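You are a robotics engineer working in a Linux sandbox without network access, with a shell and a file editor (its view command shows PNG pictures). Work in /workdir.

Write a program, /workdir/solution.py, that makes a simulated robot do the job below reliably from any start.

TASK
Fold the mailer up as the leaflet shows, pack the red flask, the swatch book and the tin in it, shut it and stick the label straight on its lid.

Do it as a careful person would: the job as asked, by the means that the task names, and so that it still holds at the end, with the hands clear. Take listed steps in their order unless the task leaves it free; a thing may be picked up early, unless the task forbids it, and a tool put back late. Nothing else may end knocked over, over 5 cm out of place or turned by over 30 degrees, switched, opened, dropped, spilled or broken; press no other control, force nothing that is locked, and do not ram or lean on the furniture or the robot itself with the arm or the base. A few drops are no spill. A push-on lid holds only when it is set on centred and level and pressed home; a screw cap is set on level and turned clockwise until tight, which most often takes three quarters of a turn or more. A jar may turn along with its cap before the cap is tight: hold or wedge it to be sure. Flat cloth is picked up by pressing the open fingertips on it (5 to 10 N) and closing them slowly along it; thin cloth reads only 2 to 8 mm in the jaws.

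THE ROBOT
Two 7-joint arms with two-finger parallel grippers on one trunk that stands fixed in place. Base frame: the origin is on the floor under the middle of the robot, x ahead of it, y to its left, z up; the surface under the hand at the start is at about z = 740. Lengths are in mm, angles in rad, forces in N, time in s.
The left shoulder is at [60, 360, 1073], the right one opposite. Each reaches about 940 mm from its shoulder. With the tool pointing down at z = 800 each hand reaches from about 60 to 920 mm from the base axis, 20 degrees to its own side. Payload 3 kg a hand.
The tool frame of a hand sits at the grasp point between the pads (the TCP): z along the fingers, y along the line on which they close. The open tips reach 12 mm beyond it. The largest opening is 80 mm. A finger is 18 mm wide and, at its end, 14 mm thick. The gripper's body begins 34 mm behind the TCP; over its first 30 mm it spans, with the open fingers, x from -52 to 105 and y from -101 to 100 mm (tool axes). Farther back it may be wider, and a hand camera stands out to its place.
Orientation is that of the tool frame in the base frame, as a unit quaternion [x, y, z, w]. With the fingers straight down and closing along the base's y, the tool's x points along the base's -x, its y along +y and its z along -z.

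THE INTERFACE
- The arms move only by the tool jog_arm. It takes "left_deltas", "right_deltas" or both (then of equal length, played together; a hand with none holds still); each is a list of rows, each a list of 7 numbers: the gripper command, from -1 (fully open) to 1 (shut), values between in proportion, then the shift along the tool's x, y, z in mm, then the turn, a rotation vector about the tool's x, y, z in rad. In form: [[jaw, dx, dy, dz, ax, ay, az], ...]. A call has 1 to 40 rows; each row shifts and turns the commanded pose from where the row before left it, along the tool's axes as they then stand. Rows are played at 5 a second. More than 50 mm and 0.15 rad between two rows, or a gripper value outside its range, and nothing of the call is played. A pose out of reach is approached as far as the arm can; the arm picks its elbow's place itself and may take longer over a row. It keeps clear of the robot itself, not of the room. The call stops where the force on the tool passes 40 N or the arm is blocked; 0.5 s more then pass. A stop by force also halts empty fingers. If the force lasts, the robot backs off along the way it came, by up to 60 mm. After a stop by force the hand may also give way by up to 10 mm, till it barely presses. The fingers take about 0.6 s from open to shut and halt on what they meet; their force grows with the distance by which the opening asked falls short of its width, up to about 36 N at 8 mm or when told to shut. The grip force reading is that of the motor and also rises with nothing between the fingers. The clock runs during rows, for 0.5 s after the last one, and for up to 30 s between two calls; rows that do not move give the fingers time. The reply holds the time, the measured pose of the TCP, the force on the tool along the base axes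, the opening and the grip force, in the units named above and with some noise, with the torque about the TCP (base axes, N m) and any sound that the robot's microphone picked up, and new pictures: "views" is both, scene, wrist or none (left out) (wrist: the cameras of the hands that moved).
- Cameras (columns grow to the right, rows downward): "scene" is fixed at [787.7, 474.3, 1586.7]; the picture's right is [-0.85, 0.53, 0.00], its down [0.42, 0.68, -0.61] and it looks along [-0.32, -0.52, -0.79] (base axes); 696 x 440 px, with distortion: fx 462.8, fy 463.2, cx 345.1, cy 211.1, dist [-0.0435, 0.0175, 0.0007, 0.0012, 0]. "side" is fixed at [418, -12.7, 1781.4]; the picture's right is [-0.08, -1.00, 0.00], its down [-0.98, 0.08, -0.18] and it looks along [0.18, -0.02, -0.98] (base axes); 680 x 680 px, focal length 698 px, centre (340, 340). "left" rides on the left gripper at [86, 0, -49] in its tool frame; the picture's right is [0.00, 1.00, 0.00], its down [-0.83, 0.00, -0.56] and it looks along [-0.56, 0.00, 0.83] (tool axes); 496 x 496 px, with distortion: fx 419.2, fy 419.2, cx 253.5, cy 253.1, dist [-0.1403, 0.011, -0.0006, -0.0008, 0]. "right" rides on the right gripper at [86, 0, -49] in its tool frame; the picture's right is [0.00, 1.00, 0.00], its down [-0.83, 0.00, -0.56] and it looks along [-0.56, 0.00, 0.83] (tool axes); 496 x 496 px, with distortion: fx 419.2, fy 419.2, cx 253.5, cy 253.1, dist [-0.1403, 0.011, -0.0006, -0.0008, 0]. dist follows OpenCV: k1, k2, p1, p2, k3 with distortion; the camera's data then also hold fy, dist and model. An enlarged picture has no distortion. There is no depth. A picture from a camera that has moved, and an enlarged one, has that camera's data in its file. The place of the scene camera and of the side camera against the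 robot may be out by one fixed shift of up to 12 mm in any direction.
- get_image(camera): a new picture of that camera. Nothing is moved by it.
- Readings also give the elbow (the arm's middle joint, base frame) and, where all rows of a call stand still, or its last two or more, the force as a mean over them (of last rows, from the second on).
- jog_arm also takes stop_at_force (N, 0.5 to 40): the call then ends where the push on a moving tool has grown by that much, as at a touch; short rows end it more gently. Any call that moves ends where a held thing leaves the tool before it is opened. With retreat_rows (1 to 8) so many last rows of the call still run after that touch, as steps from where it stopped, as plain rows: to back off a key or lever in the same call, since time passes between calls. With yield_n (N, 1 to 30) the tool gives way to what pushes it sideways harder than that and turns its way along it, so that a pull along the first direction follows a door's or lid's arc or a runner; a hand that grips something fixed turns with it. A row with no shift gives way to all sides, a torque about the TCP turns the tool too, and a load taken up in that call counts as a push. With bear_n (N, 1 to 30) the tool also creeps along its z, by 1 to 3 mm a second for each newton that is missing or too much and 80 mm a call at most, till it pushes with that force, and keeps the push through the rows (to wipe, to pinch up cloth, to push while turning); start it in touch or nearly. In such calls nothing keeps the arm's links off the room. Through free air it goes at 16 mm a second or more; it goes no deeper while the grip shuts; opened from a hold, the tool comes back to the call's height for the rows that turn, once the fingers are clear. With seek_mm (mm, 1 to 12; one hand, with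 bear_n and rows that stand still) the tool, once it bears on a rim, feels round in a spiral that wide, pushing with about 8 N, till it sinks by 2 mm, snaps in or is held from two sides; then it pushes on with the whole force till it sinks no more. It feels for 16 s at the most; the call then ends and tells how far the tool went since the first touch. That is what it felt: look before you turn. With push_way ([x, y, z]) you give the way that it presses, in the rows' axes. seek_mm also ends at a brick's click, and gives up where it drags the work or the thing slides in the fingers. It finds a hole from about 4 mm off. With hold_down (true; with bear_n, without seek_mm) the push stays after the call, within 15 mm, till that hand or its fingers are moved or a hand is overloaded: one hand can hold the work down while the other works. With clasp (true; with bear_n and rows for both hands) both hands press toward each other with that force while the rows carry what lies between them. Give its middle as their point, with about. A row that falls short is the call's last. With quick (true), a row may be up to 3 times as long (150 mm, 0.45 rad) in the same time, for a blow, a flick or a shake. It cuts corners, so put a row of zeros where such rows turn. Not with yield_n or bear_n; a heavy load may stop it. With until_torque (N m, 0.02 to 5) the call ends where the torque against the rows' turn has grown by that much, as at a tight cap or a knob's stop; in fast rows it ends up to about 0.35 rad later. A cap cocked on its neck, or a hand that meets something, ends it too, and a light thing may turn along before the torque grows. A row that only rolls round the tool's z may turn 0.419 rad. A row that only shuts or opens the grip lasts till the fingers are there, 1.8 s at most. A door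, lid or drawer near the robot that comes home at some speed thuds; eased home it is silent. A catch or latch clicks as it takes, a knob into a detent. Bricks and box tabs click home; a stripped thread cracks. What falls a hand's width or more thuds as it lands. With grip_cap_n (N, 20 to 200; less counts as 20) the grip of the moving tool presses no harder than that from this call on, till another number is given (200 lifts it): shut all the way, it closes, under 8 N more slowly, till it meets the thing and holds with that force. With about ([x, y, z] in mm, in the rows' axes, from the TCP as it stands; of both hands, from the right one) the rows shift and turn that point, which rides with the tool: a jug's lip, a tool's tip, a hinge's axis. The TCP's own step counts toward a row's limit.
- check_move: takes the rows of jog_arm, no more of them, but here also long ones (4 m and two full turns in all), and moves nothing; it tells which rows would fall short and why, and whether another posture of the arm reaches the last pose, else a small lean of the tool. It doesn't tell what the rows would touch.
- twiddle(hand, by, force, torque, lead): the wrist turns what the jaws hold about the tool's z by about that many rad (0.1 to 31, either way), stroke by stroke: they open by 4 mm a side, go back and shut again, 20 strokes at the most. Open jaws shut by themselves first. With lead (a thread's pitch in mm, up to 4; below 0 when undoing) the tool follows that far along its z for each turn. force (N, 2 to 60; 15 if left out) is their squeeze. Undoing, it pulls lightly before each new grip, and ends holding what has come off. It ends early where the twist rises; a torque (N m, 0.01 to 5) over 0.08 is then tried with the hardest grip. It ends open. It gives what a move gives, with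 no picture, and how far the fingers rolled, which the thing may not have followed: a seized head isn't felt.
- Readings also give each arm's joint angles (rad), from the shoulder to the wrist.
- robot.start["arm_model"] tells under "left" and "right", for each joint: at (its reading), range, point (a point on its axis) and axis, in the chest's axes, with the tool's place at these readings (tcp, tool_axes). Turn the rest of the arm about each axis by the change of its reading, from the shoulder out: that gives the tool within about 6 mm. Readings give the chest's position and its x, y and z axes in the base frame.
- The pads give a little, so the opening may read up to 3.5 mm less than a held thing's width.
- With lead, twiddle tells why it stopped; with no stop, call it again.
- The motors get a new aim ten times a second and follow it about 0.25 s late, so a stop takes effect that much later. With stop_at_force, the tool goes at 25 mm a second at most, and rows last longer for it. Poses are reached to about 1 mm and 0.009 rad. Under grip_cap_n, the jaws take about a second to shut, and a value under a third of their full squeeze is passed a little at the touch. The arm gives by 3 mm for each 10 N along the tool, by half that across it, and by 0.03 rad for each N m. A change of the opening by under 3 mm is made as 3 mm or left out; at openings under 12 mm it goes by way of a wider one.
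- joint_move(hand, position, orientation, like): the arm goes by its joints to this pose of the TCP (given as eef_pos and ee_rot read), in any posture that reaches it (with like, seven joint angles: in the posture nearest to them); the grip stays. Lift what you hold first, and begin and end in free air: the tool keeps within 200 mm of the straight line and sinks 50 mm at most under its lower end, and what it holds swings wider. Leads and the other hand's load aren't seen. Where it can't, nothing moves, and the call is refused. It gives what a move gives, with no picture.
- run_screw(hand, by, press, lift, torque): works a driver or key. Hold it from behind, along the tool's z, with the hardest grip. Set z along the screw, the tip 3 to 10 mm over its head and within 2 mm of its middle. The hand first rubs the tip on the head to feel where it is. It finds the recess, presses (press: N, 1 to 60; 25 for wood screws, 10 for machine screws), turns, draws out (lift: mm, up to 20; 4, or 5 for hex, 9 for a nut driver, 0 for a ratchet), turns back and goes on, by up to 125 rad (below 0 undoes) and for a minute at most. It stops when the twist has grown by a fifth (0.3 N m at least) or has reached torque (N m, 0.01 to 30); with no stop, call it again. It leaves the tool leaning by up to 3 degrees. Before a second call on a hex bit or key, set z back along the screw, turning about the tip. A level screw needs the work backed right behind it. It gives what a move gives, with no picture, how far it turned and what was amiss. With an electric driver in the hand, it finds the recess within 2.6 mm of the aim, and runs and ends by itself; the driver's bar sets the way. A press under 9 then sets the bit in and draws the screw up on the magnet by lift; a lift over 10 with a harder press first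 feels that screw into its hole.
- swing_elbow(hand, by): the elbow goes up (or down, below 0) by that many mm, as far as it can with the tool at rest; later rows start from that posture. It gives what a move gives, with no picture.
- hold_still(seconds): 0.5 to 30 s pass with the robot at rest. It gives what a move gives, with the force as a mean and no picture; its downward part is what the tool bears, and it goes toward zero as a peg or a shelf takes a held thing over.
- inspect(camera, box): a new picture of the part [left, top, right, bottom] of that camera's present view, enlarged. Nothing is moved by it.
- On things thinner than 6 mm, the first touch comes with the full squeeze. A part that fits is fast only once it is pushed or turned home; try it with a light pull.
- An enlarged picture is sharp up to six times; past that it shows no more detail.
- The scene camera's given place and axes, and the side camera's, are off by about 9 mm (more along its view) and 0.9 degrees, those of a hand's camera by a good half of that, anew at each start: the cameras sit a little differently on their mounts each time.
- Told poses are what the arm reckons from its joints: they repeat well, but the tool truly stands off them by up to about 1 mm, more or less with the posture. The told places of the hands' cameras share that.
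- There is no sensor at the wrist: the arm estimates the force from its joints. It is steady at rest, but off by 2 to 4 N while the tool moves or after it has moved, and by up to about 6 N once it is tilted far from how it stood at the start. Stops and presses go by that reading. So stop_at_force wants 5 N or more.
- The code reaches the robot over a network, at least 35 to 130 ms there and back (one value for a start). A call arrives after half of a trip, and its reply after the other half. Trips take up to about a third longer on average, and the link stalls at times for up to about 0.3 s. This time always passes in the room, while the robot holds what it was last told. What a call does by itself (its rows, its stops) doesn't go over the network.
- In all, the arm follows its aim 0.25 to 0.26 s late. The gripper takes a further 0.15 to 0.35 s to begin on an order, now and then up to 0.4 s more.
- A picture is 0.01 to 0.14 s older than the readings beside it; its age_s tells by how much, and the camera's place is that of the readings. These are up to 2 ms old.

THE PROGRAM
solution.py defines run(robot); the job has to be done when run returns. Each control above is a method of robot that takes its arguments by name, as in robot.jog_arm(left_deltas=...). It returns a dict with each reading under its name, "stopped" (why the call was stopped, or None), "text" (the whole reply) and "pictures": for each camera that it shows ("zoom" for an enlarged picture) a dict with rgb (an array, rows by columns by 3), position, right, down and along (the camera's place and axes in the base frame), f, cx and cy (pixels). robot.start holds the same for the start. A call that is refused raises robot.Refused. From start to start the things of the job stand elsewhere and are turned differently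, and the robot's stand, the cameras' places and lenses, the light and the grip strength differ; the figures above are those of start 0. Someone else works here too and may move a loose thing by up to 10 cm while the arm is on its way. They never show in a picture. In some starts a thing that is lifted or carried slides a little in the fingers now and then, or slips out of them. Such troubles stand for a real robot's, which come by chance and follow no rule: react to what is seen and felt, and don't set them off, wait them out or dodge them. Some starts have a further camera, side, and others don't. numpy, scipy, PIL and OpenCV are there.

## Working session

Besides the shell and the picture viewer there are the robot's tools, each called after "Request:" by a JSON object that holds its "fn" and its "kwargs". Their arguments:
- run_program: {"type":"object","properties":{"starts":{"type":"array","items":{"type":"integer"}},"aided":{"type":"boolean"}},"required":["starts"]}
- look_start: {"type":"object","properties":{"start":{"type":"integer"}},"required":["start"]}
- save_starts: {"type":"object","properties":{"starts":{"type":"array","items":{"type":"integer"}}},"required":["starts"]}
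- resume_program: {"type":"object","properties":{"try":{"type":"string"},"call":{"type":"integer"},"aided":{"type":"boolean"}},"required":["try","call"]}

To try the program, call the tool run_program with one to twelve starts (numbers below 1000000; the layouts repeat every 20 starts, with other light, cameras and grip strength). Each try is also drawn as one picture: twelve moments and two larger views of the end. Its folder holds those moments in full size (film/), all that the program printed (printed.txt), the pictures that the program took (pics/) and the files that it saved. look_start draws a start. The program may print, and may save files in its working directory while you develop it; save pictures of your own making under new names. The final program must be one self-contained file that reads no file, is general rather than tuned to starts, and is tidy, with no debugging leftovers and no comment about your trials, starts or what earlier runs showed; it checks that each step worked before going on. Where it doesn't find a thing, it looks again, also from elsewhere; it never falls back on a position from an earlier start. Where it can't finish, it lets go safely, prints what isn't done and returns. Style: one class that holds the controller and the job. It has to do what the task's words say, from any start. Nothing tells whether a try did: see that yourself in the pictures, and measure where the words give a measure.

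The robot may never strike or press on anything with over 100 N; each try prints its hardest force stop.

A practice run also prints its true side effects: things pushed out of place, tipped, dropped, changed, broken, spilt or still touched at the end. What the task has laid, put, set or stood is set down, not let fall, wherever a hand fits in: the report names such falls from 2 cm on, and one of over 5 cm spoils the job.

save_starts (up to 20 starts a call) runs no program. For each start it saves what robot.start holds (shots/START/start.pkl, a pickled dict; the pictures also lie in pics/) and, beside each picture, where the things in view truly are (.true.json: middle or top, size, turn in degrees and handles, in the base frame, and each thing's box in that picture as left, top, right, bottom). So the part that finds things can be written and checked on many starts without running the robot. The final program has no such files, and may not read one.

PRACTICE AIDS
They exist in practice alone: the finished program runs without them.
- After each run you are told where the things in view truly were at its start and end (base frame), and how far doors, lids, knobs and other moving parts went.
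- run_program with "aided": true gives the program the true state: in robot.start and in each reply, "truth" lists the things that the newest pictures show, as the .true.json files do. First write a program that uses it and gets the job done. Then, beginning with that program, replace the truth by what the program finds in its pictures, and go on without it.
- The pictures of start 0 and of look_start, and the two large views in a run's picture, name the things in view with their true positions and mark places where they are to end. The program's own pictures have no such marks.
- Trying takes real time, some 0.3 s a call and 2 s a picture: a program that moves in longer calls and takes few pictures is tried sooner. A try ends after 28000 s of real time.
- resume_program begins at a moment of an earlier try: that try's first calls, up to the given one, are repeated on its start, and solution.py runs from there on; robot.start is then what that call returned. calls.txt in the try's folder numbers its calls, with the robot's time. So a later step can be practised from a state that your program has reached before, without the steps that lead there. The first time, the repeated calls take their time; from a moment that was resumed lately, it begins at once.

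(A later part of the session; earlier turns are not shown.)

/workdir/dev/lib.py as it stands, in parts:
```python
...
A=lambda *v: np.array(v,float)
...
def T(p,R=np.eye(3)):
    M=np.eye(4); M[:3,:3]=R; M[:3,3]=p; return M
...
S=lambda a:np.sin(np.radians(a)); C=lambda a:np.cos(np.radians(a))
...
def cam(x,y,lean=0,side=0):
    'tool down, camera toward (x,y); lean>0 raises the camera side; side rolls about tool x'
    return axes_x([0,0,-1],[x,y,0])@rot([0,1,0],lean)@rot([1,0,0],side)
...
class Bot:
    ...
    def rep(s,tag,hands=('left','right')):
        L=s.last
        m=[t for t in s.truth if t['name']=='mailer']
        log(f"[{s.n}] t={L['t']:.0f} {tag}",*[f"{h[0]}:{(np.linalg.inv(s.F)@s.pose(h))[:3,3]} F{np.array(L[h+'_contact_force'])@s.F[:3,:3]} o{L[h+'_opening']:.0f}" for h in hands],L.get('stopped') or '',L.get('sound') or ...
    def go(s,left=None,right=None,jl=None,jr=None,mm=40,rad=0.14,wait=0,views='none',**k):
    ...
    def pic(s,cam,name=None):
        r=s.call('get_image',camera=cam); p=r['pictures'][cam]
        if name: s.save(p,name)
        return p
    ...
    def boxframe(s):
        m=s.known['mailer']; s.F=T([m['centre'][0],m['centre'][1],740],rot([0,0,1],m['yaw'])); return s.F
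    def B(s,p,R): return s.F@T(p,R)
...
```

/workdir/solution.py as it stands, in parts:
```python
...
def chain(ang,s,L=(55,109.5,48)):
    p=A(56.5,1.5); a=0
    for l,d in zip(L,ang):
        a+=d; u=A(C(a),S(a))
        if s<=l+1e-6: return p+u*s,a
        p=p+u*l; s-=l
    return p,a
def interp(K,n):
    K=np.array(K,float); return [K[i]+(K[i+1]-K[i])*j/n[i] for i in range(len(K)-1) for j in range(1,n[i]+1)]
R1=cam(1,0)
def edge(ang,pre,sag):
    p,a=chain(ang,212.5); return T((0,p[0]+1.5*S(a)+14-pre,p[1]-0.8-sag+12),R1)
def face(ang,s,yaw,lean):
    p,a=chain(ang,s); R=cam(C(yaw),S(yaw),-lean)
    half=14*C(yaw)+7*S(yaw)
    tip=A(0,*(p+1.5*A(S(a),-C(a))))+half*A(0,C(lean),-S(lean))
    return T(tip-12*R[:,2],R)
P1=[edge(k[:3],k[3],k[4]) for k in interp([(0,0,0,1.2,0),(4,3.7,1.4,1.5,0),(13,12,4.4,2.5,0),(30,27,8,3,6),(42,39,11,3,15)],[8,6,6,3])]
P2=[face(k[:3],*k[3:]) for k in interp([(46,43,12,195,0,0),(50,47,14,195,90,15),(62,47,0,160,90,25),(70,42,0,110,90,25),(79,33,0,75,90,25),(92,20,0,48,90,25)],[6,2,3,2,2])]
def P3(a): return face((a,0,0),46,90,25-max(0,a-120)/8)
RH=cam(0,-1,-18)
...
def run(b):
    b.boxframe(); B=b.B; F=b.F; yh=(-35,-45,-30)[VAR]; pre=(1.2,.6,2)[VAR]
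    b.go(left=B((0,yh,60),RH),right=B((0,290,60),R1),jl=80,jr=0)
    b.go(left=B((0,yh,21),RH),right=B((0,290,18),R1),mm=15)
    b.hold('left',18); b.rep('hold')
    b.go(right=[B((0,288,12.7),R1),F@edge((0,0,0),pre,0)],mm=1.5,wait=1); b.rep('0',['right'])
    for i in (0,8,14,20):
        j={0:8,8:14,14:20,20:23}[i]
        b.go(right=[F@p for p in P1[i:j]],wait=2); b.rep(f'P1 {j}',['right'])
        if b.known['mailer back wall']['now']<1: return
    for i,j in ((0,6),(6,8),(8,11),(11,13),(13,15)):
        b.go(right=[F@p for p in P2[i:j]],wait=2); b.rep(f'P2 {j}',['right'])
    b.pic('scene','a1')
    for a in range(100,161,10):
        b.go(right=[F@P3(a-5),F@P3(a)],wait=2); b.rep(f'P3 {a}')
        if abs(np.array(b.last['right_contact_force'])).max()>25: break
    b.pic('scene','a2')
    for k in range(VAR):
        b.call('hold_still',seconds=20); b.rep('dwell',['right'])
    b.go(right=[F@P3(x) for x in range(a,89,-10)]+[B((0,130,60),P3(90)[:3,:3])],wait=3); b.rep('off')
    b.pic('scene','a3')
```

```bash
cd /workdir; for d in $(ls -d runs/* | tail -3); do echo $d; cut -c1-200 $d/log.txt; done
```

```text
runs/015_start18
[4] t=8 hold l:[ -0.2 -31.6  17.1] F[ 1.8 -7.6 15. ] o80 r:[ -0.4 289.1  18.1] F[ 1.4 -1.3  0.8] o0   |  ([543.0, 17.0, 741.0], -149.0, 0)
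[5] t=11 0 r:[ -0.1 284.9  12.9] F[ 0.2  6.5 -0.1] o0   |  ([543.0, 17.0, 741.0], -149.0, 0)
[6] t=14 P1 8 r:[  0.1 282.9  39.5] F[ 0.8  6.6 -0.6] o0   | bw=4 l=4 ([543.0, 17.0, 741.0], -149.0, 0)
[7] t=16 P1 14 r:[  0.  266.1  96.8] F[-0.3  7.4  0.9] o0   | bw=11 l=15 tf=5 ([543.0, 17.0, 741.0], -149.0, 0)
[8] t=18 P1 20 r:[  0.2 196.1 169.7] F[0.3 1.1 0.8] o0   | l=10 ([543.0, 17.0, 741.0], -149.0, 0)
runs/015_start38
  !! call 4 stopped in row 4 (left hand): the force on the tool passed its limit at 40 N (the readings
[4] t=9 ABORT l:[ -0.5 -42.2  17.7] F[-0.6 -0.9  0.5] o80 r:[  0.4 289.8  19.2] F[-1.1 -1.6 -0.4] o0   |  ([543.0, 17.0, 741.0], -149.0, 0)
runs/015_start58
[4] t=7 hold l:[ -0.8 -26.9  17.6] F[ 4.8 -5.4 16.5] o80 r:[  0.2 289.9  18.6] F[0.5 0.5 1.5] o0   |  ([543.0, 17.0, 741.0], -149.0, 0)
[5] t=10 0 r:[ -0.1 284.3  14.1] F[ 1.8  6.4 -1.1] o0   |  ([543.0, 17.0, 741.0], -149.0, 0)
[6] t=12 P1 8 r:[  0.1 282.4  39.7] F[ 2.   3.9 -0.5] o0   | bw=4 l=4 ([543.0, 17.0, 741.0], -149.0, 0)
[7] t=15 P1 14 r:[  0.5 265.8  96.3] F[0.8 3.5 0.8] o0   | bw=13 l=13 tf=4 ([543.0, 17.0, 741.0], -149.0, 0)
[8] t=17 P1 20 r:[  0.5 196.4 170.9] F[ 0.7  0.5 -1.5] o0   |  ([543.0, 17.0, 741.0], -149.0, 0)
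```

View /workdir/runs/015_start58/film.png

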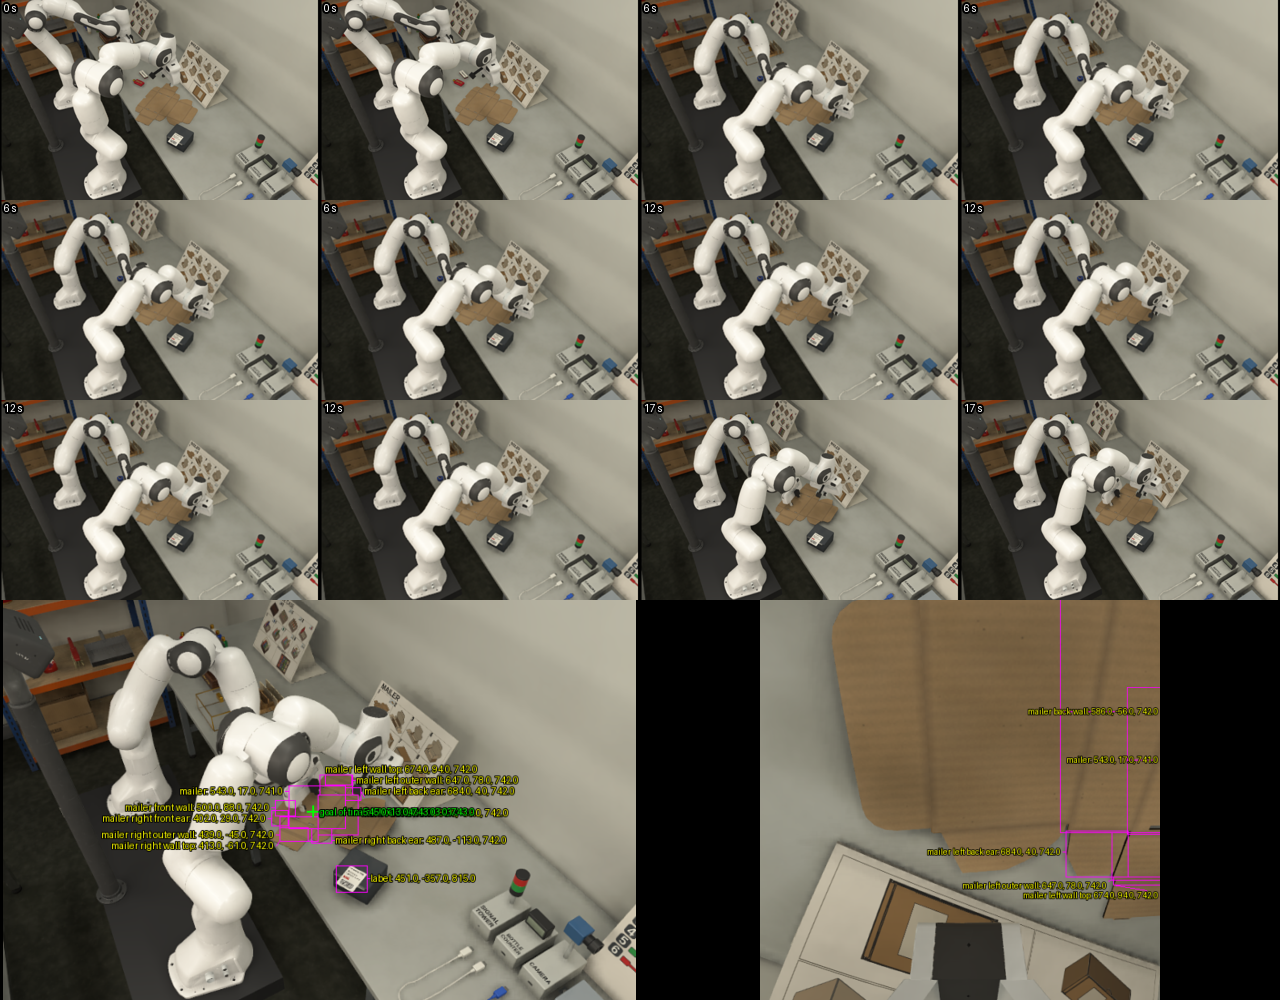

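```bash
cd /workdir; python3 - <<'E'
s=open('solution.py').read()
a=s.index("    b.go(left=B((0,yh,21)"); 
s=s[:a]+'''    b.go(left=B((0,yh,23),RH),right=B((0,290,18),R1),mm=15)
    b.go(left=B((0,yh,11.5),RH),right=[B((0,288,12.7),R1)],mm=1.5,wait=2); b.rep('hold')
    b.go(right=F@edge((0,0,0),pre,0),mm=1.5,wait=1); b.rep('0')
    b.go(right=[F@p for p in P1[:8]],wait=2); b.rep(f'P1 8')
    b.go(right=[F@p for p in P1[8:14]],wait=2); b.rep(f'P1 14')
    for j in range(14,23):
        b.go(right=F@P1[j],wait=2,mm=7); b.rep(f'P1 {j}')
        if b.known['mailer back wall']['now']<5: return
        if j==17: b.pic('right','a0')
    for i,j in ((0,6),(6,8),(8,11),(11,13),(13,15)):
        b.go(right=[F@p for p in P2[i:j]],wait=2); b.rep(f'P2 {j}')
        if b.known['mailer back wall']['now']<25: return
    for a in range(100,161,10):
        b.go(right=[F@P3(a-5),F@P3(a)],wait=2); b.rep(f'P3 {a}')
        if abs(np.array(b.last['right_contact_force'])).max()>25: break
    b.go(right=[F@P3(x) for x in range(a,89,-10)]+[B((0,130,60),P3(90)[:3,:3])],wait=3); b.rep('off')
'''
open('solution.py','w').write(s)
E
```

```text
(no output)
```

Request:
{"fn": "run_program", "kwargs": {"starts": [18], "aided": true}}

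```text
start 18: the program ran to its end; ended at 21 s after 13 calls; force stops 1, the hardest at 40 N; side effects: none; picture: runs/016_start18/film.png
truly, at the start (base frame, mm): mailer middle [542.0, 18.0, 742.0], turned -149.0 degrees; red flask middle [513.0, 276.0, 749.0], turned 25.0 degrees; mailer inside top [544.0, 15.0, 743.0], turned -149.0 degrees; swatch book middle [590.0, 340.0, 748.0], turned 2.0 degrees; tin middle [415.0, 385.0, 749.0], turned -53.0 degrees; label middle [451.0, -357.0, 815.0], turned -65.0 degrees; mailer tuck flap middle [667.0, -192.0, 741.0], turned to 0.0 degrees (shut 90.0, open 0.0); mailer lid middle [627.0, -125.0, 742.0], turned to 0.0 degrees (shut 90.0, open 0.0); mailer left lid wing middle [715.0, -74.0, 742.0], turned to 0.0 degrees (shut 90.0, open 0.0); mailer right lid wing middle [540.0, -178.0, 742.0], turned to -0.0 degrees (shut 90.0, open 0.0); mailer back wall middle [585.0, -54.0, 742.0], turned to -0.1 degrees (shut 90.0, open 0.0); mailer left front ear middle [598.0, 148.0, 742.0], turned to -0.0 degrees (shut 90.0, open 0.0); label feeder middle [491.0, -338.0, 777.0], turned -65.0 degrees; mailer left back ear middle [683.0, 6.0, 742.0], turned to -0.0 degrees (shut 90.0, open 0.0); mailer right back ear middle [486.0, -112.0, 742.0], turned to -0.0 degrees (shut 90.0, open 0.0); mailer leaflet middle [882.0, 18.0, 873.0], turned -90.0 degrees
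truly, at the end (base frame, mm): mailer middle [542.0, 18.0, 742.0], turned -149.0 degrees; red flask middle [513.0, 276.0, 749.0], turned 25.0 degrees; mailer inside top [544.0, 14.0, 743.0], turned -149.0 degrees; swatch book middle [590.0, 340.0, 748.0], turned 2.0 degrees; tin middle [415.0, 385.0, 749.0], turned -53.0 degrees; label middle [451.0, -357.0, 815.0], turned -65.0 degrees; mailer front wall middle [499.0, 90.0, 742.0], turned to 0.3 degrees (shut 90.0, open 0.0); mailer back wall middle [585.0, -54.0, 741.0], turned to -0.0 degrees (shut 90.0, open 0.0); mailer right front ear middle [401.0, 30.0, 742.0], turned to 0.0 degrees (shut 90.0, open 0.0); mailer left front ear middle [598.0, 148.0, 742.0], turned to 0.0 degrees (shut 90.0, open 0.0); mailer right outer wall middle [438.0, -44.0, 742.0], turned to 0.1 degrees (shut 90.0, open 0.0); mailer left outer wall middle [646.0, 80.0, 742.0], turned to 0.0 degrees (shut 90.0, open 0.0); mailer tuck flap middle [666.0, -191.0, 765.0], turned to 0.7 degrees (shut 90.0, open 0.0); mailer lid middle [627.0, -124.0, 751.0], turned to 9.9 degrees (shut 90.0, open 0.0); mailer right wall top middle [412.0, -60.0, 742.0], turned to -0.0 degrees (shut 90.0, open 0.0); mailer left wall top middle [672.0, 96.0, 742.0], turned to -0.0 degrees (shut 90.0, open 0.0)
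truly, parts that move: mailer tuck flap turns from 90 (shut) to 0 (open) degrees: 0 at the start, 0 to 5 on the way, 0.7 at the end; mailer lid turns from 90 (shut) to 0 (open) degrees: 0 at the start, 0 to 36.7 on the way, 9.9 at the end; mailer left lid wing turns from 90 (shut) to 0 (open) degrees: 0 at the start, 0 to 0 on the way, 0 at the end; mailer right lid wing turns from 90 (shut) to 0 (open) degrees: -0 at the start, -0 to -0 on the way, -0 at the end; mailer back wall turns from 90 (shut) to 0 (open) degrees: -0.1 at the start, -0.1 to 13.7 on the way, -0 at the end; mailer left front ear turns from 90 (shut) to 0 (open) degrees: -0 at the start, -0 to -0 on the way, 0 at the end; mailer left back ear turns from 90 (shut) to 0 (open) degrees: -0 at the start, -0 to -0 on the way, -0 at the end; mailer right back ear turns from 90 (shut) to 0 (open) degrees: -0 at the start, -0 to -0 on the way, -0 at the end
```

```bash
cd /workdir; dev/L 200
```

```text
/workdir/runs/016_start18
[3] t=6 hold l:[  0.  -34.9  17.2] F[ 1.8 -3.6 11.9] o80 r:[  0.2 286.3  12.5] F[ 1.  -0.3  0.6] o0   |  ([542.0, 18.0, 741.0], -149.0, 0)
[4] t=8 0 l:[  0.  -34.9  17.2] F[ 2.  -3.5 12. ] o80 r:[ -0.2 283.1  12.4] F[-0.   4.   0.1] o0   |  ([542.0, 18.0, 741.0], -149.0, 0)
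[5] t=11 P1 8 l:[ -0.  -35.   17.2] F[ 1.8 -3.8 12. ] o80 r:[ -0.  281.3  38.7] F[-1.3  5.6  0.2] o0   | bw=4 l=4 ([542.0, 18.0, 741.0], -149.0, 0)
[6] t=13 P1 14 l:[ -0.1 -35.1  17.2] F[ 1.8 -4.2 12. ] o80 r:[  0.1 265.2  95.3] F[1.9 6.  0.1] o0   | bw=12 l=14 tf=4 ([542.0, 18.0, 741.0], -149.0, 0)
[7] t=15 P1 14 l:[ -0.1 -35.1  17.2] F[ 1.8 -4.5 12.2] o80 r:[  0.  256.9 111.2] F[0.8 7.7 1.7] o0   | bw=14 l=18 tf=5 ([542.0, 18.0, 741.0], -149.0, 0)
[8] t=16 P1 15 l:[ -0.1 -35.1  17.2] F[ 1.7 -4.4 12. ] o80 r:[ -0.1 247.  125. ] F[0.1 5.9 0.7] o0   | bw=14 l=24 tf=5 ([542.0, 18.0, 741.0], -149.0, 0)
[9] t=18 P1 16 l:[ -0.1 -35.1  17.2] F[ 1.6 -4.3 12.1] o80 r:[  0.  235.5 137.7] F[0.7 4.1 0. ] o0   | bw=13 l=30 tf=5 ([542.0, 18.0, 741.0], -149.0, 0)
[10] t=19 P1 17 l:[ -0.1 -35.1  17.2] F[ 1.7 -3.9 12.1] o80 r:[ -0.  223.2 149.2] F[0.8 3.3 0.8] o0   | bw=13 l=37 tf=5 ([542.0, 18.0, 741.0], -149.0, 0)
  !! call 12 stopped in row 3 (left hand): the force on the tool passed its limit at 40 N (the readings
[12] t=21 ABORT l:[ -0.2 -34.7  17.5] F[ 0.3 -0.2 -0.6] o80 r:[  0.5 216.6 152.8] F[ 1.2 -0.3  1.4] o0   | l=10 ([542.0, 18.0, 742.0], -149.0, 0)
```

```bash
cd /workdir; python3 -c "
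import cv2
a=cv2.imread('runs/016_start18/a0.png'); b=cv2.resize(a[330:496,170:370],None,fx=3,fy=3,interpolation=cv2.INTER_CUBIC)
import numpy as np
cv2.imwrite('tmp/a.png',np.hstack([a,b[:496]]))"
```

```text
(no output)
```

View /workdir/tmp/a.png

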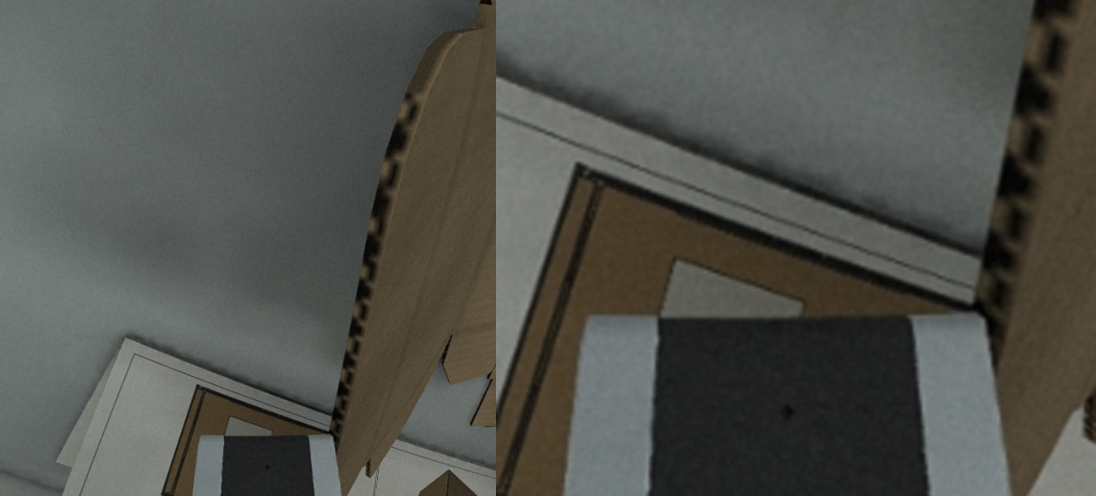

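```bash
cd /workdir; python3 - <<'E'
s=open('solution.py').read()
a=s.index("P1=["); 
s=s[:a]+'''P1=[edge(k[:3],k[3],k[4]) for k in interp([(0,0,0,1.2,0),(4,4,1.4,1.5,0),(7,8,3,2,0),(7,38,5,1.5,0),(3,16,2,1.5,0)],[6,3,8,4])]
R2=cam(0,1,-20)
def ride(ang,pre):
    p,a=chain(ang,212.5); return T(A(0,p[0]+1.5*S(a)-pre,p[1])-R2@A(-9,0,-3),R2)
P15=[ride(k[:3],k[3]) for k in interp([(0,6,1,-6),(0,6,1,1),(13,18,5,2),(30,30,8,2),(42,39,11,2)],[2,6,5,3])]
P2=[face(k[:3],*k[3:]) for k in interp([(46,43,12,195,90,20),(50,47,14,195,90,20),(62,47,0,160,90,25),(70,42,0,110,90,25),(79,33,0,75,90,25),(92,20,0,48,90,25)],[1,2,3,2,2])]
def P3(a): return face((a,0,0),46,90,25-max(0,a-120)/8)
RH=cam(0,-1,-18)
@exp
def run(b):
    b.boxframe(); B=b.B; F=b.F; yh=-35; pre=1.2
    b.go(left=B((0,yh,60),RH),right=B((0,290,60),R1),jl=80,jr=0)
    b.go(left=B((0,yh,23),RH),right=B((0,290,18),R1),mm=15)
    b.go(left=B((0,yh,10.5),RH),right=[B((0,288,12.7),R1)],mm=2,wait=2); b.rep('hold')
    b.go(right=F@edge((0,0,0),pre,0),mm=1.5,wait=1); b.rep('0',['right'])
    b.go(right=[F@p for p in P1[:17]],wait=2); b.rep(f'P1',['right'])
    b.go(right=[F@p for p in P1[17:]]+[B((0,295,55),R1)],wait=2); b.rep(f'P1 off',['right'])
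    b.go(right=[B((0,300,45),R2)]+[F@p for p in P15[:8]],wait=2); b.rep(f'P15',['right'])
    b.go(right=[F@p for p in P15[8:]],wait=2); b.rep(f'P15',['right'])
    for i,j in ((0,1),(1,3),(3,6),(6,8),(8,10)):
        b.go(right=[F@p for p in P2[i:j]],wait=2); b.rep(f'P2 {j}')
        if b.known['mailer back wall']['now']<25: return
    for a in range(100,161,10):
        b.go(right=[F@P3(a-5),F@P3(a)],wait=2); b.rep(f'P3 {a}')
        if abs(np.array(b.last['right_contact_force'])).max()>25: break
    b.go(right=[F@P3(x) for x in range(a,89,-10)]+[B((0,130,60),P3(90)[:3,:3])],wait=3); b.rep('off')
'''
open('solution.py','w').write(s)
E
```

```text
(no output)
```

Request:
{"fn": "run_program", "kwargs": {"starts": [18], "aided": true}}

```text
start 18: the program ran to its end; ended at 6 s after 4 calls; force stops 0; side effects: proof box is still touched; picture: runs/017_start18/film.png
truly, at the start (base frame, mm): mailer middle [542.0, 18.0, 742.0], turned -149.0 degrees; red flask middle [513.0, 276.0, 749.0], turned 25.0 degrees; mailer inside top [544.0, 15.0, 743.0], turned -149.0 degrees; swatch book middle [590.0, 340.0, 748.0], turned 2.0 degrees; tin middle [415.0, 385.0, 749.0], turned -53.0 degrees; label middle [451.0, -357.0, 815.0], turned -65.0 degrees; mailer tuck flap middle [667.0, -192.0, 741.0], turned to 0.0 degrees (shut 90.0, open 0.0); mailer lid middle [627.0, -125.0, 742.0], turned to 0.0 degrees (shut 90.0, open 0.0); mailer left lid wing middle [715.0, -74.0, 742.0], turned to 0.0 degrees (shut 90.0, open 0.0); mailer right lid wing middle [540.0, -178.0, 742.0], turned to -0.0 degrees (shut 90.0, open 0.0); mailer back wall middle [585.0, -54.0, 742.0], turned to -0.1 degrees (shut 90.0, open 0.0); mailer left front ear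 middle [598.0, 148.0, 742.0], turned to -0.0 degrees (shut 90.0, open 0.0); label feeder middle [491.0, -338.0, 777.0], turned -65.0 degrees; mailer left back ear middle [683.0, 6.0, 742.0], turned to -0.0 degrees (shut 90.0, open 0.0); mailer right back ear middle [486.0, -112.0, 742.0], turned to -0.0 degrees (shut 90.0, open 0.0); mailer leaflet middle [882.0, 18.0, 873.0], turned -90.0 degrees
truly, at the end (base frame, mm): mailer middle [542.0, 18.0, 741.0], turned -149.0 degrees; red flask middle [513.0, 276.0, 749.0], turned 25.0 degrees; mailer inside top [544.0, 14.0, 743.0], turned -149.0 degrees; swatch book middle [590.0, 340.0, 748.0], turned 2.0 degrees; tin middle [415.0, 385.0, 749.0], turned -53.0 degrees; label middle [451.0, -357.0, 815.0], turned -65.0 degrees; mailer tuck flap middle [667.0, -193.0, 742.0], turned to -0.0 degrees (shut 90.0, open 0.0); mailer front wall middle [499.0, 90.0, 741.0], turned to 0.0 degrees (shut 90.0, open 0.0); mailer back wall middle [585.0, -54.0, 741.0], turned to -0.0 degrees (shut 90.0, open 0.0); mailer lid middle [627.0, -125.0, 742.0], turned to 0.0 degrees (shut 90.0, open 0.0); mailer right front ear middle [401.0, 30.0, 741.0], turned to 0.0 degrees (shut 90.0, open 0.0); mailer left front ear middle [598.0, 148.0, 741.0], turned to 0.0 degrees (shut 90.0, open 0.0); mailer right outer wall middle [438.0, -44.0, 741.0], turned to 0.0 degrees (shut 90.0, open 0.0); mailer left outer wall middle [646.0, 80.0, 742.0], turned to 0.0 degrees (shut 90.0, open 0.0); mailer right wall top middle [411.0, -60.0, 742.0], turned to -0.0 degrees (shut 90.0, open 0.0); mailer left lid wing middle [715.0, -74.0, 742.0], turned to 0.0 degrees (shut 90.0, open 0.0)
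truly, parts that move: mailer tuck flap turns from 90 (shut) to 0 (open) degrees: 0 at the start, 0 to 0 on the way, -0 at the end; mailer lid turns from 90 (shut) to 0 (open) degrees: 0 at the start, 0 to 0 on the way, 0 at the end; mailer left lid wing turns from 90 (shut) to 0 (open) degrees: 0 at the start, 0 to 0 on the way, 0 at the end; mailer right lid wing turns from 90 (shut) to 0 (open) degrees: -0 at the start, -0 to -0 on the way, -0 at the end; mailer back wall turns from 90 (shut) to 0 (open) degrees: -0.1 at the start, -0.1 to -0 on the way, -0 at the end; mailer left front ear turns from 90 (shut) to 0 (open) degrees: -0 at the start, -0 to -0 on the way, 0 at the end; mailer left back ear turns from 90 (shut) to 0 (open) degrees: -0 at the start, -0 to -0 on the way, -0 at the end; mailer right back ear turns from 90 (shut) to 0 (open) degrees: -0 at the start, -0 to -0 on the way, -0 at the end
```

```bash
cd /workdir; dev/L 200
```

```text
/workdir/runs/017_start18
  ?? off left 6.6 ["left joints allow a turn about the tool's z of: [4.014, -3.665]", "right joints allow a turn about the tool's z of: [2.967, -3.84]"]
[3] t=6 ABORT l:[  0.2 -35.   17.1] F[ 2.4 -4.3 14.6] o80 r:[ -0.3 286.8  12.5] F[0.8 1.3 1.8] o0   |  ([542.0, 18.0, 741.0], -149.0, 0)
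```

```bash
cd /workdir; sed -i 's/e>6 /e>10 /g' dev/lib.py; grep -n "e>10" dev/lib.py | wc -l
```

```text
3
```

Request:
{"fn": "run_program", "kwargs": {"starts": [18], "aided": true}}

```text
start 18: the program ran to its end; ended at 29 s after 13 calls; force stops 0; side effects: proof box is still touched; proof box lid is still touched; proof box flap is still touched; picture: runs/018_start18/film.png
truly, at the start (base frame, mm): mailer middle [542.0, 18.0, 742.0], turned -149.0 degrees; red flask middle [513.0, 276.0, 749.0], turned 25.0 degrees; mailer inside top [544.0, 15.0, 743.0], turned -149.0 degrees; swatch book middle [590.0, 340.0, 748.0], turned 2.0 degrees; tin middle [415.0, 385.0, 749.0], turned -53.0 degrees; label middle [451.0, -357.0, 815.0], turned -65.0 degrees; mailer tuck flap middle [667.0, -192.0, 741.0], turned to 0.0 degrees (shut 90.0, open 0.0); mailer lid middle [627.0, -125.0, 742.0], turned to 0.0 degrees (shut 90.0, open 0.0); mailer left lid wing middle [715.0, -74.0, 742.0], turned to 0.0 degrees (shut 90.0, open 0.0); mailer right lid wing middle [540.0, -178.0, 742.0], turned to -0.0 degrees (shut 90.0, open 0.0); mailer back wall middle [585.0, -54.0, 742.0], turned to -0.1 degrees (shut 90.0, open 0.0); mailer left front ear middle [598.0, 148.0, 742.0], turned to -0.0 degrees (shut 90.0, open 0.0); label feeder middle [491.0, -338.0, 777.0], turned -65.0 degrees; mailer left back ear middle [683.0, 6.0, 742.0], turned to -0.0 degrees (shut 90.0, open 0.0); mailer right back ear middle [486.0, -112.0, 742.0], turned to -0.0 degrees (shut 90.0, open 0.0); mailer leaflet middle [882.0, 18.0, 873.0], turned -90.0 degrees
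truly, at the end (base frame, mm): mailer middle [542.0, 18.0, 741.0], turned -149.0 degrees; red flask middle [513.0, 276.0, 749.0], turned 25.0 degrees; mailer inside top [544.0, 14.0, 743.0], turned -149.0 degrees; swatch book middle [590.0, 340.0, 748.0], turned 2.0 degrees; tin middle [415.0, 385.0, 749.0], turned -53.0 degrees; label middle [451.0, -357.0, 815.0], turned -65.0 degrees; mailer lid middle [575.0, -37.0, 788.0], turned to 129.4 degrees (shut 90.0, open 0.0); mailer front wall middle [499.0, 90.0, 742.0], turned to 1.3 degrees (shut 90.0, open 0.0); mailer back wall middle [585.0, -54.0, 749.0], turned to 15.7 degrees (shut 90.0, open 0.0); mailer tuck flap middle [544.0, 15.0, 837.0], turned to -12.3 degrees (shut 90.0, open 0.0); mailer right lid wing middle [487.0, -89.0, 788.0], turned to -0.0 degrees (shut 90.0, open 0.0); mailer left lid wing middle [662.0, 16.0, 788.0], turned to 0.0 degrees (shut 90.0, open 0.0); mailer right front ear middle [401.0, 30.0, 742.0], turned to 0.0 degrees (shut 90.0, open 0.0); mailer left front ear middle [598.0, 148.0, 742.0], turned to 0.0 degrees (shut 90.0, open 0.0); mailer right outer wall middle [438.0, -44.0, 742.0], turned to 0.1 degrees (shut 90.0, open 0.0); mailer right back ear middle [486.0, -111.0, 749.0], turned to 0.0 degrees (shut 90.0, open 0.0)
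truly, parts that move: mailer tuck flap turns from 90 (shut) to 0 (open) degrees: 0 at the start, -12.3 to 5.4 on the way, -12.3 at the end; mailer lid turns from 90 (shut) to 0 (open) degrees: 0 at the start, 0 to 129.4 on the way, 129.4 at the end; mailer left lid wing turns from 90 (shut) to 0 (open) degrees: 0 at the start, 0 to 0 on the way, 0 at the end; mailer right lid wing turns from 90 (shut) to 0 (open) degrees: -0 at the start, -0 to -0 on the way, -0 at the end; mailer back wall turns from 90 (shut) to 0 (open) degrees: -0.1 at the start, -0.1 to 58.4 on the way, 15.7 at the end; mailer left front ear turns from 90 (shut) to 0 (open) degrees: -0 at the start, -0 to -0 on the way, 0 at the end; mailer left back ear turns from 90 (shut) to 0 (open) degrees: -0 at the start, -0 to -0 on the way, -0 at the end; mailer right back ear turns from 90 (shut) to 0 (open) degrees: -0 at the start, -0 to -0 on the way, 0 at the end
```

```bash
cd /workdir; dev/L 200
```

```text
/workdir/runs/018_start18
[3] t=6 hold l:[  0.2 -35.   17.1] F[ 2.4 -4.3 14.6] o80 r:[ -0.3 286.8  12.5] F[0.8 1.3 1.8] o0   |  ([542.0, 18.0, 741.0], -149.0, 0)
[4] t=8 0 r:[  0.2 283.4  13. ] F[1.3 4.  0.1] o0   |  ([542.0, 18.0, 741.0], -149.0, 0)
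[5] t=12 P1 r:[ -0.  234.3 134.5] F[-0.1  6.1  3.3] o0   | bw=8 l=37 tf=5 ([542.0, 18.0, 741.0], -149.0, 0)
[6] t=14 P1 off r:[  0.1 293.8  54.6] F[ 0.9  1.8 -0.4] o0   | l=14 tf=1 ([542.0, 18.0, 741.0], -149.0, 0)
[7] t=19 P15 r:[  0.2 248.7  92.6] F[-0.1  2.5 -1. ] o0   | bw=8 l=27 tf=2 ([542.0, 18.0, 741.0], -149.0, 0)
[8] t=22 P15 r:[  0.6 119.4 188.7] F[0.1 1.2 0.7] o0   | bw=42 fw=1 l=43 tf=4 ([542.0, 18.0, 742.0], -149.0, 0)
[9] t=23 P2 1 l:[ -0.  -34.4  16.9] F[ 2.3 -3.6 14.5] o80 r:[  0.6  79.6 190.6] F[0.6 1.5 1.3] o0   | bw=55 fw=1 l=44 tf=4 ([542.0, 18.0, 741.0], -149.0, 0)
[10] t=25 P2 3 l:[ -0.  -34.4  16.9] F[ 2.3 -3.2 14.3] o80 r:[  0.6  60.9 158.6] F[-0.8  2.   2.6] o0   | bw=58 fw=1 l=53 tf=2 ([542.0, 18.0, 741.0], -149.0, 0)
[11] t=26 P2 6 l:[ -0.1 -34.3  16.9] F[ 2.1 -3.1 14.5] o80 r:[  0.8  67.1 113.4] F[-0.7  0.9  1.1] o0   | bw=28 fw=1 l=96 tf=1 ([542.0, 18.0, 741.0], -149.0, 0)
[12] t=28 P2 8 l:[ -0.  -34.2  16.9] F[ 1.9 -2.8 14.2] o80 r:[ 0.6 72.  82.8] F[-1.7  0.8  3.1] o0   | bw=26 fw=1 l=109 tf=1 ([542.0, 18.0, 741.0], -149.0, 0)
[13] t=29 P2 10 l:[ -0.  -34.2  16.9] F[ 1.6 -3.  14.4] o80 r:[-0.1 71.2 61.5] F[ 2.7  8.3 10.6] o0   | bw=16 fw=1 l=129 tf=-12 ([542.0, 18.0, 741.0], -149.0, 0)
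```

```bash
cd /workdir; python3 - <<'E'
s=open('solution.py').read()
a=s.index("P2=["); e=s.index("def P3")
s=s[:a]+'''K2=interp([(55,44,4,200,90,20),(62,45,0,160,90,25),(70,42,0,110,90,25),(79,33,0,75,90,25),(92,20,0,48,90,25)],[8,10,8,6])
XS=[25,50,25,0,-25,-50,-25,0]*4
P2=[T((x,0,0))@face(k[:3],*k[3:]) for k,x in zip(K2,XS)]
'''+s[e:]
s=s.replace("for i,j in ((0,1),(1,3),(3,6),(6,8),(8,10)):","b.go(right=F@face((55,44,4),200,90,20))\n    for i,j in ((0,8),(8,16),(16,24),(24,32)):")
open('solution.py','w').write(s)
E
```

```text
(no output)
```

Request:
{"fn": "run_program", "kwargs": {"starts": [18], "aided": true}}

```text
start 18: the program ran to its end; ended at 23 s after 10 calls; force stops 1, the hardest at 40 N; side effects: proof box is still touched; picture: runs/019_start18/film.png
truly, at the start (base frame, mm): mailer middle [542.0, 18.0, 742.0], turned -149.0 degrees; red flask middle [513.0, 276.0, 749.0], turned 25.0 degrees; mailer inside top [544.0, 15.0, 743.0], turned -149.0 degrees; swatch book middle [590.0, 340.0, 748.0], turned 2.0 degrees; tin middle [415.0, 385.0, 749.0], turned -53.0 degrees; label middle [451.0, -357.0, 815.0], turned -65.0 degrees; mailer tuck flap middle [667.0, -192.0, 741.0], turned to 0.0 degrees (shut 90.0, open 0.0); mailer lid middle [627.0, -125.0, 742.0], turned to 0.0 degrees (shut 90.0, open 0.0); mailer left lid wing middle [715.0, -74.0, 742.0], turned to 0.0 degrees (shut 90.0, open 0.0); mailer right lid wing middle [540.0, -178.0, 742.0], turned to -0.0 degrees (shut 90.0, open 0.0); mailer back wall middle [585.0, -54.0, 742.0], turned to -0.1 degrees (shut 90.0, open 0.0); mailer left front ear middle [598.0, 148.0, 742.0], turned to -0.0 degrees (shut 90.0, open 0.0); label feeder middle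 [491.0, -338.0, 777.0], turned -65.0 degrees; mailer left back ear middle [683.0, 6.0, 742.0], turned to -0.0 degrees (shut 90.0, open 0.0); mailer right back ear middle [486.0, -112.0, 742.0], turned to -0.0 degrees (shut 90.0, open 0.0); mailer leaflet middle [882.0, 18.0, 873.0], turned -90.0 degrees
truly, at the end (base frame, mm): mailer middle [542.0, 18.0, 741.0], turned -149.0 degrees; red flask middle [513.0, 276.0, 749.0], turned 25.0 degrees; mailer inside top [544.0, 15.0, 743.0], turned -149.0 degrees; swatch book middle [590.0, 340.0, 748.0], turned 2.0 degrees; tin middle [415.0, 385.0, 749.0], turned -53.0 degrees; label middle [451.0, -357.0, 815.0], turned -65.0 degrees; mailer front wall middle [499.0, 90.0, 742.0], turned to 1.4 degrees (shut 90.0, open 0.0); mailer back wall middle [585.0, -54.0, 745.0], turned to 7.2 degrees (shut 90.0, open 0.0); mailer left front ear middle [598.0, 148.0, 742.0], turned to 0.0 degrees (shut 90.0, open 0.0); mailer right front ear middle [401.0, 30.0, 742.0], turned to 0.0 degrees (shut 90.0, open 0.0); mailer left outer wall middle [645.0, 80.0, 742.0], turned to 0.0 degrees (shut 90.0, open 0.0); mailer right outer wall middle [438.0, -44.0, 742.0], turned to 0.1 degrees (shut 90.0, open 0.0); mailer left wall top middle [672.0, 96.0, 742.0], turned to -0.0 degrees (shut 90.0, open 0.0); mailer right wall top middle [411.0, -60.0, 742.0], turned to -0.0 degrees (shut 90.0, open 0.0); mailer left back ear middle [682.0, 6.0, 745.0], turned to 0.0 degrees (shut 90.0, open 0.0); mailer right back ear middle [486.0, -112.0, 745.0], turned to 0.0 degrees (shut 90.0, open 0.0)
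truly, parts that move: mailer tuck flap turns from 90 (shut) to 0 (open) degrees: 0 at the start, 0 to 5.5 on the way, 3.8 at the end; mailer lid turns from 90 (shut) to 0 (open) degrees: 0 at the start, 0 to 56.3 on the way, 56.3 at the end; mailer left lid wing turns from 90 (shut) to 0 (open) degrees: 0 at the start, 0 to 0 on the way, 0 at the end; mailer right lid wing turns from 90 (shut) to 0 (open) degrees: -0 at the start, -0 to -0 on the way, -0 at the end; mailer back wall turns from 90 (shut) to 0 (open) degrees: -0.1 at the start, -0.1 to 31.8 on the way, 7.2 at the end; mailer left front ear turns from 90 (shut) to 0 (open) degrees: -0 at the start, -0 to -0 on the way, 0 at the end; mailer left back ear turns from 90 (shut) to 0 (open) degrees: -0 at the start, -0 to -0 on the way, 0 at the end; mailer right back ear turns from 90 (shut) to 0 (open) degrees: -0 at the start, -0 to -0 on the way, 0 at the end
```

```bash
cd /workdir; dev/L 200 | tail -n +7
```

```text
[8] t=22 P15 r:[  0.4 120.1 188.6] F[0.6 0.6 1.8] o0   | bw=32 fw=1 l=56 tf=4 ([542.0, 18.0, 742.0], -149.0, 0)
  !! call 9 stopped in row 2 (left hand): the force on the tool passed its limit at 40 N (the readings
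[9] t=23 ABORT l:[ -0.5 -35.   17.4] F[0.8 0.3 0.2] o80 r:[  0.1  78.7 198.3] F[0.8 1.  1.4] o0   | bw=7 fw=1 ([542.0, 18.0, 741.0], -149.0, 0)
```

```bash
cd /workdir; python3 - <<'E'
s=open('solution.py').read()
a=s.index("P15=["); e=s.index("def P3")
s=s[:a]+'''def corner(x,y,h,lean=20):
    R=cam(0,1,-lean); return T(A(x,y,h)-R@A(-7,0,12),R)
def polar(r,a,u=0): return corner(0,56.5+r*C(a)-u*S(20),1.5+r*S(a)-u*C(20))
P15=[polar(222,6,18),polar(214,6,18)]+[polar(np.interp(a,[6,25,60,90],[210,209,206,200]),a,np.interp(a,[0,60,90],[18,18,18])) for a in (8,10,13,16,20,25,30,36,42,48,54,60,66,72,78,84,90)]
XS=[25,50,25,0,-25,-50,-25,0]*4
P2=[corner(x,np.interp(h,[48,180],[58,50]),h,25) for x,h in zip(XS,np.linspace(180,48,32))]
'''+s[e:]
s=s.replace("b.go(right=F@face((55,44,4),200,90,20))\n","pass\n")
open('solution.py','w').write(s)
E
```

```text
(no output)
```

Request:
{"fn": "run_program", "kwargs": {"starts": [18], "aided": true}}

```text
start 18: the program ran to its end; ended at 32 s after 13 calls; force stops 1, the hardest at 40 N; side effects: proof box is still touched; proof box lid is still touched; proof box flap is still touched; picture: runs/020_start18/film.png
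truly, at the start (base frame, mm): mailer middle [542.0, 18.0, 742.0], turned -149.0 degrees; red flask middle [513.0, 276.0, 749.0], turned 25.0 degrees; mailer inside top [544.0, 15.0, 743.0], turned -149.0 degrees; swatch book middle [590.0, 340.0, 748.0], turned 2.0 degrees; tin middle [415.0, 385.0, 749.0], turned -53.0 degrees; label middle [451.0, -357.0, 815.0], turned -65.0 degrees; mailer tuck flap middle [667.0, -192.0, 741.0], turned to 0.0 degrees (shut 90.0, open 0.0); mailer lid middle [627.0, -125.0, 742.0], turned to 0.0 degrees (shut 90.0, open 0.0); mailer left lid wing middle [715.0, -74.0, 742.0], turned to 0.0 degrees (shut 90.0, open 0.0); mailer right lid wing middle [540.0, -178.0, 742.0], turned to -0.0 degrees (shut 90.0, open 0.0); mailer back wall middle [585.0, -54.0, 742.0], turned to -0.1 degrees (shut 90.0, open 0.0); mailer left front ear middle [598.0, 148.0, 742.0], turned to -0.0 degrees (shut 90.0, open 0.0); label feeder middle [491.0, -338.0, 777.0], turned -65.0 degrees; mailer left back ear middle [683.0, 6.0, 742.0], turned to -0.0 degrees (shut 90.0, open 0.0); mailer right back ear middle [486.0, -112.0, 742.0], turned to -0.0 degrees (shut 90.0, open 0.0); mailer leaflet middle [882.0, 18.0, 873.0], turned -90.0 degrees
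truly, at the end (base frame, mm): mailer middle [529.0, 54.0, 741.0], turned -152.0 degrees; red flask middle [513.0, 276.0, 749.0], turned 25.0 degrees; mailer inside top [531.0, 50.0, 743.0], turned -152.0 degrees; swatch book middle [590.0, 340.0, 748.0], turned 2.0 degrees; tin middle [415.0, 385.0, 749.0], turned -53.0 degrees; label middle [451.0, -357.0, 815.0], turned -65.0 degrees; mailer lid middle [570.0, -24.0, 823.0], turned to 74.4 degrees (shut 90.0, open 0.0); mailer back wall middle [567.0, -17.0, 756.0], turned to 32.1 degrees (shut 90.0, open 0.0); mailer right lid wing middle [480.0, -71.0, 825.0], turned to -0.0 degrees (shut 90.0, open 0.0); mailer front wall middle [490.0, 127.0, 742.0], turned to 0.9 degrees (shut 90.0, open 0.0); mailer tuck flap middle [560.0, -4.0, 899.0], turned to -0.6 degrees (shut 90.0, open 0.0); mailer right back ear middle [465.0, -70.0, 755.0], turned to 0.0 degrees (shut 90.0, open 0.0); mailer right outer wall middle [422.0, -3.0, 742.0], turned to 0.1 degrees (shut 90.0, open 0.0); mailer left lid wing middle [660.0, 25.0, 825.0], turned to 0.0 degrees (shut 90.0, open 0.0); mailer left outer wall middle [636.0, 110.0, 742.0], turned to 0.1 degrees (shut 90.0, open 0.0); mailer right front ear middle [389.0, 72.0, 742.0], turned to 0.3 degrees (shut 90.0, open 0.0)
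truly, parts that move: mailer tuck flap turns from 90 (shut) to 0 (open) degrees: 0 at the start, -0.6 to 5.6 on the way, -0.6 at the end; mailer lid turns from 90 (shut) to 0 (open) degrees: 0 at the start, 0 to 83.9 on the way, 74.4 at the end; mailer left lid wing turns from 90 (shut) to 0 (open) degrees: 0 at the start, 0 to 0 on the way, 0 at the end; mailer right lid wing turns from 90 (shut) to 0 (open) degrees: -0 at the start, -0 to -0 on the way, -0 at the end; mailer back wall turns from 90 (shut) to 0 (open) degrees: -0.1 at the start, -0.1 to 61.7 on the way, 32.1 at the end; mailer left front ear turns from 90 (shut) to 0 (open) degrees: -0 at the start, -0 to -0 on the way, 0 at the end; mailer left back ear turns from 90 (shut) to 0 (open) degrees: -0 at the start, -0 to -0 on the way, 0 at the end; mailer right back ear turns from 90 (shut) to 0 (open) degrees: -0 at the start, -0 to -0 on the way, 0 at the end
```

```bash
cd /workdir; dev/L 200 | tail -n +4
```

```text
[5] t=12 P1 r:[  0.  234.4 134.8] F[-0.7  5.9  2.5] o0   | bw=8 l=37 tf=6 ([542.0, 18.0, 741.0], -149.0, 0)
[6] t=14 P1 off r:[ -0.4 294.1  54.6] F[ 1.4  2.1 -0.7] o0   | l=14 tf=1 ([542.0, 18.0, 741.0], -149.0, 0)
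[7] t=19 P15 r:[ -0.3 250.   81.6] F[0.5 3.7 0.3] o0   | bw=7 l=26 tf=2 ([542.0, 18.0, 741.0], -149.0, 0)
[8] t=23 P15 r:[  0.2  61.  194.5] F[-0.3  2.   0.8] o0   | bw=62 fw=1 l=42 tf=4 ([542.0, 18.0, 741.0], -149.0, 0)
[9] t=25 P2 8 l:[  1.6 -32.8  17.1] F[ 6.2  0.4 15.6] o80 r:[ -1.5  62.8 159.5] F[-2.7  1.9  3.5] o0   | bw=60 fw=1 l=50 tf=1 ([535.0, 14.0, 741.0], -152.0, 0)
[10] t=28 P2 16 l:[ -1.  -33.6  17. ] F[ 0.1 -0.8 14.3] o80 r:[  0.2  64.6 124. ] F[-2.5  1.6  2.6] o0   | bw=49 fw=1 l=72 tf=1 ([537.0, 15.0, 741.0], -153.0, 0)
[11] t=30 P2 24 l:[ -1.  -33.6  17. ] F[ 0.5 -0.2 14.1] o80 r:[-0.4 66.  90.8] F[-2.   1.9  2.1] o0   | bw=54 fw=1 l=83 tf=1 ([537.0, 15.0, 741.0], -153.0, 0)
  !! call 12 stopped in row 5 (left hand): the force on the tool passed its limit at 40 N (the readings
[12] t=32 ABORT l:[ -3.9 -34.5  17.3] F[ 4.7 -1.4 12.2] o79 r:[18.2 67.6 77.4] F[-0.9  1.4  3.4] o0   | bw=33 fw=1 l=84 ([533.0, 47.0, 741.0], -151.0, 0)
```

```bash
cd /workdir; python3 - <<'E'
s=open('solution.py').read()
a=s.index("P15=["); 
s=s[:a]+'''def corner(x,y,h,lean=20):
    R=cam(0,1,-lean); return T(A(x,y,h)-R@A(-7,0,12),R)
def polar(r,a,u=0): return corner(0,56.5+r*C(a)-u*S(20),1.5+r*S(a)-u*C(20))
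P15=[polar(222,6,18),polar(214,6,18)]+[polar(np.interp(a,[6,25,60,90,105],[210,209,206,200,198]),a,18) for a in (8,10,13,16,20,25,30,36,42,48,54,60,66,72,78,84,90,96,102)]
P2=[corner(0,y,h,28) for y,h in((190,12),(136,10),(115,27),(88,41),(68,46))]
def P3(a): return corner(0,56.5+47*C(a)+1.5*S(a),1.5+47*S(a)-1.5*C(a),np.interp(a,[90,160],[28,22]))
RH=cam(0,-1,-18)
@exp
def run(b):
    b.boxframe(); B=b.B; F=b.F; yh=-35; pre=1.2
    b.go(left=B((0,yh,60),RH),right=B((0,290,60),R1),jl=80,jr=0)
    b.go(left=B((0,yh,23),RH),right=B((0,290,18),R1),mm=15)
    b.go(left=B((0,yh,9.5),RH),right=[B((0,288,12.7),R1)],mm=2,wait=2); b.rep('hold')
    b.go(right=F@edge((0,0,0),pre,0),mm=1.5,wait=1); b.rep('0',['right'])
    b.go(right=[F@p for p in P1[:17]],wait=2); b.rep(f'P1',['right'])
    b.go(right=[F@p for p in P1[17:]]+[B((0,295,55),R1)],wait=2); b.rep(f'P1 off',['right'])
    b.go(right=[B((0,300,45),R2)]+[F@p for p in P15],wait=2); b.rep(f'P15',['right'])
    b.go(right=[F@polar(198,a,18) for a in range(96,40,-8)]+[F@corner(0,240,110)],wait=2); b.rep(f'P15 off',['right'])
    b.go(right=[F@corner(0,240,30,28)]);
    for p in P2: b.go(right=F@p,mm=15,wait=2); b.rep(f'P2',['right'])
    b.pic('scene','a1')
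    for a in range(90,161,10):
        b.go(right=[F@P3(a-5),F@P3(a)],wait=2); b.rep(f'P3 {a}')
        if abs(np.array(b.last['right_contact_force'])).max()>25: break
    b.pic('scene','a2')
    b.go(right=[F@P3(x) for x in range(a,79,-10)]+[F@corner(0,150,46,28)],wait=3); b.rep('off')
'''
open('solution.py','w').write(s)
E
```

```text
(no output)
```

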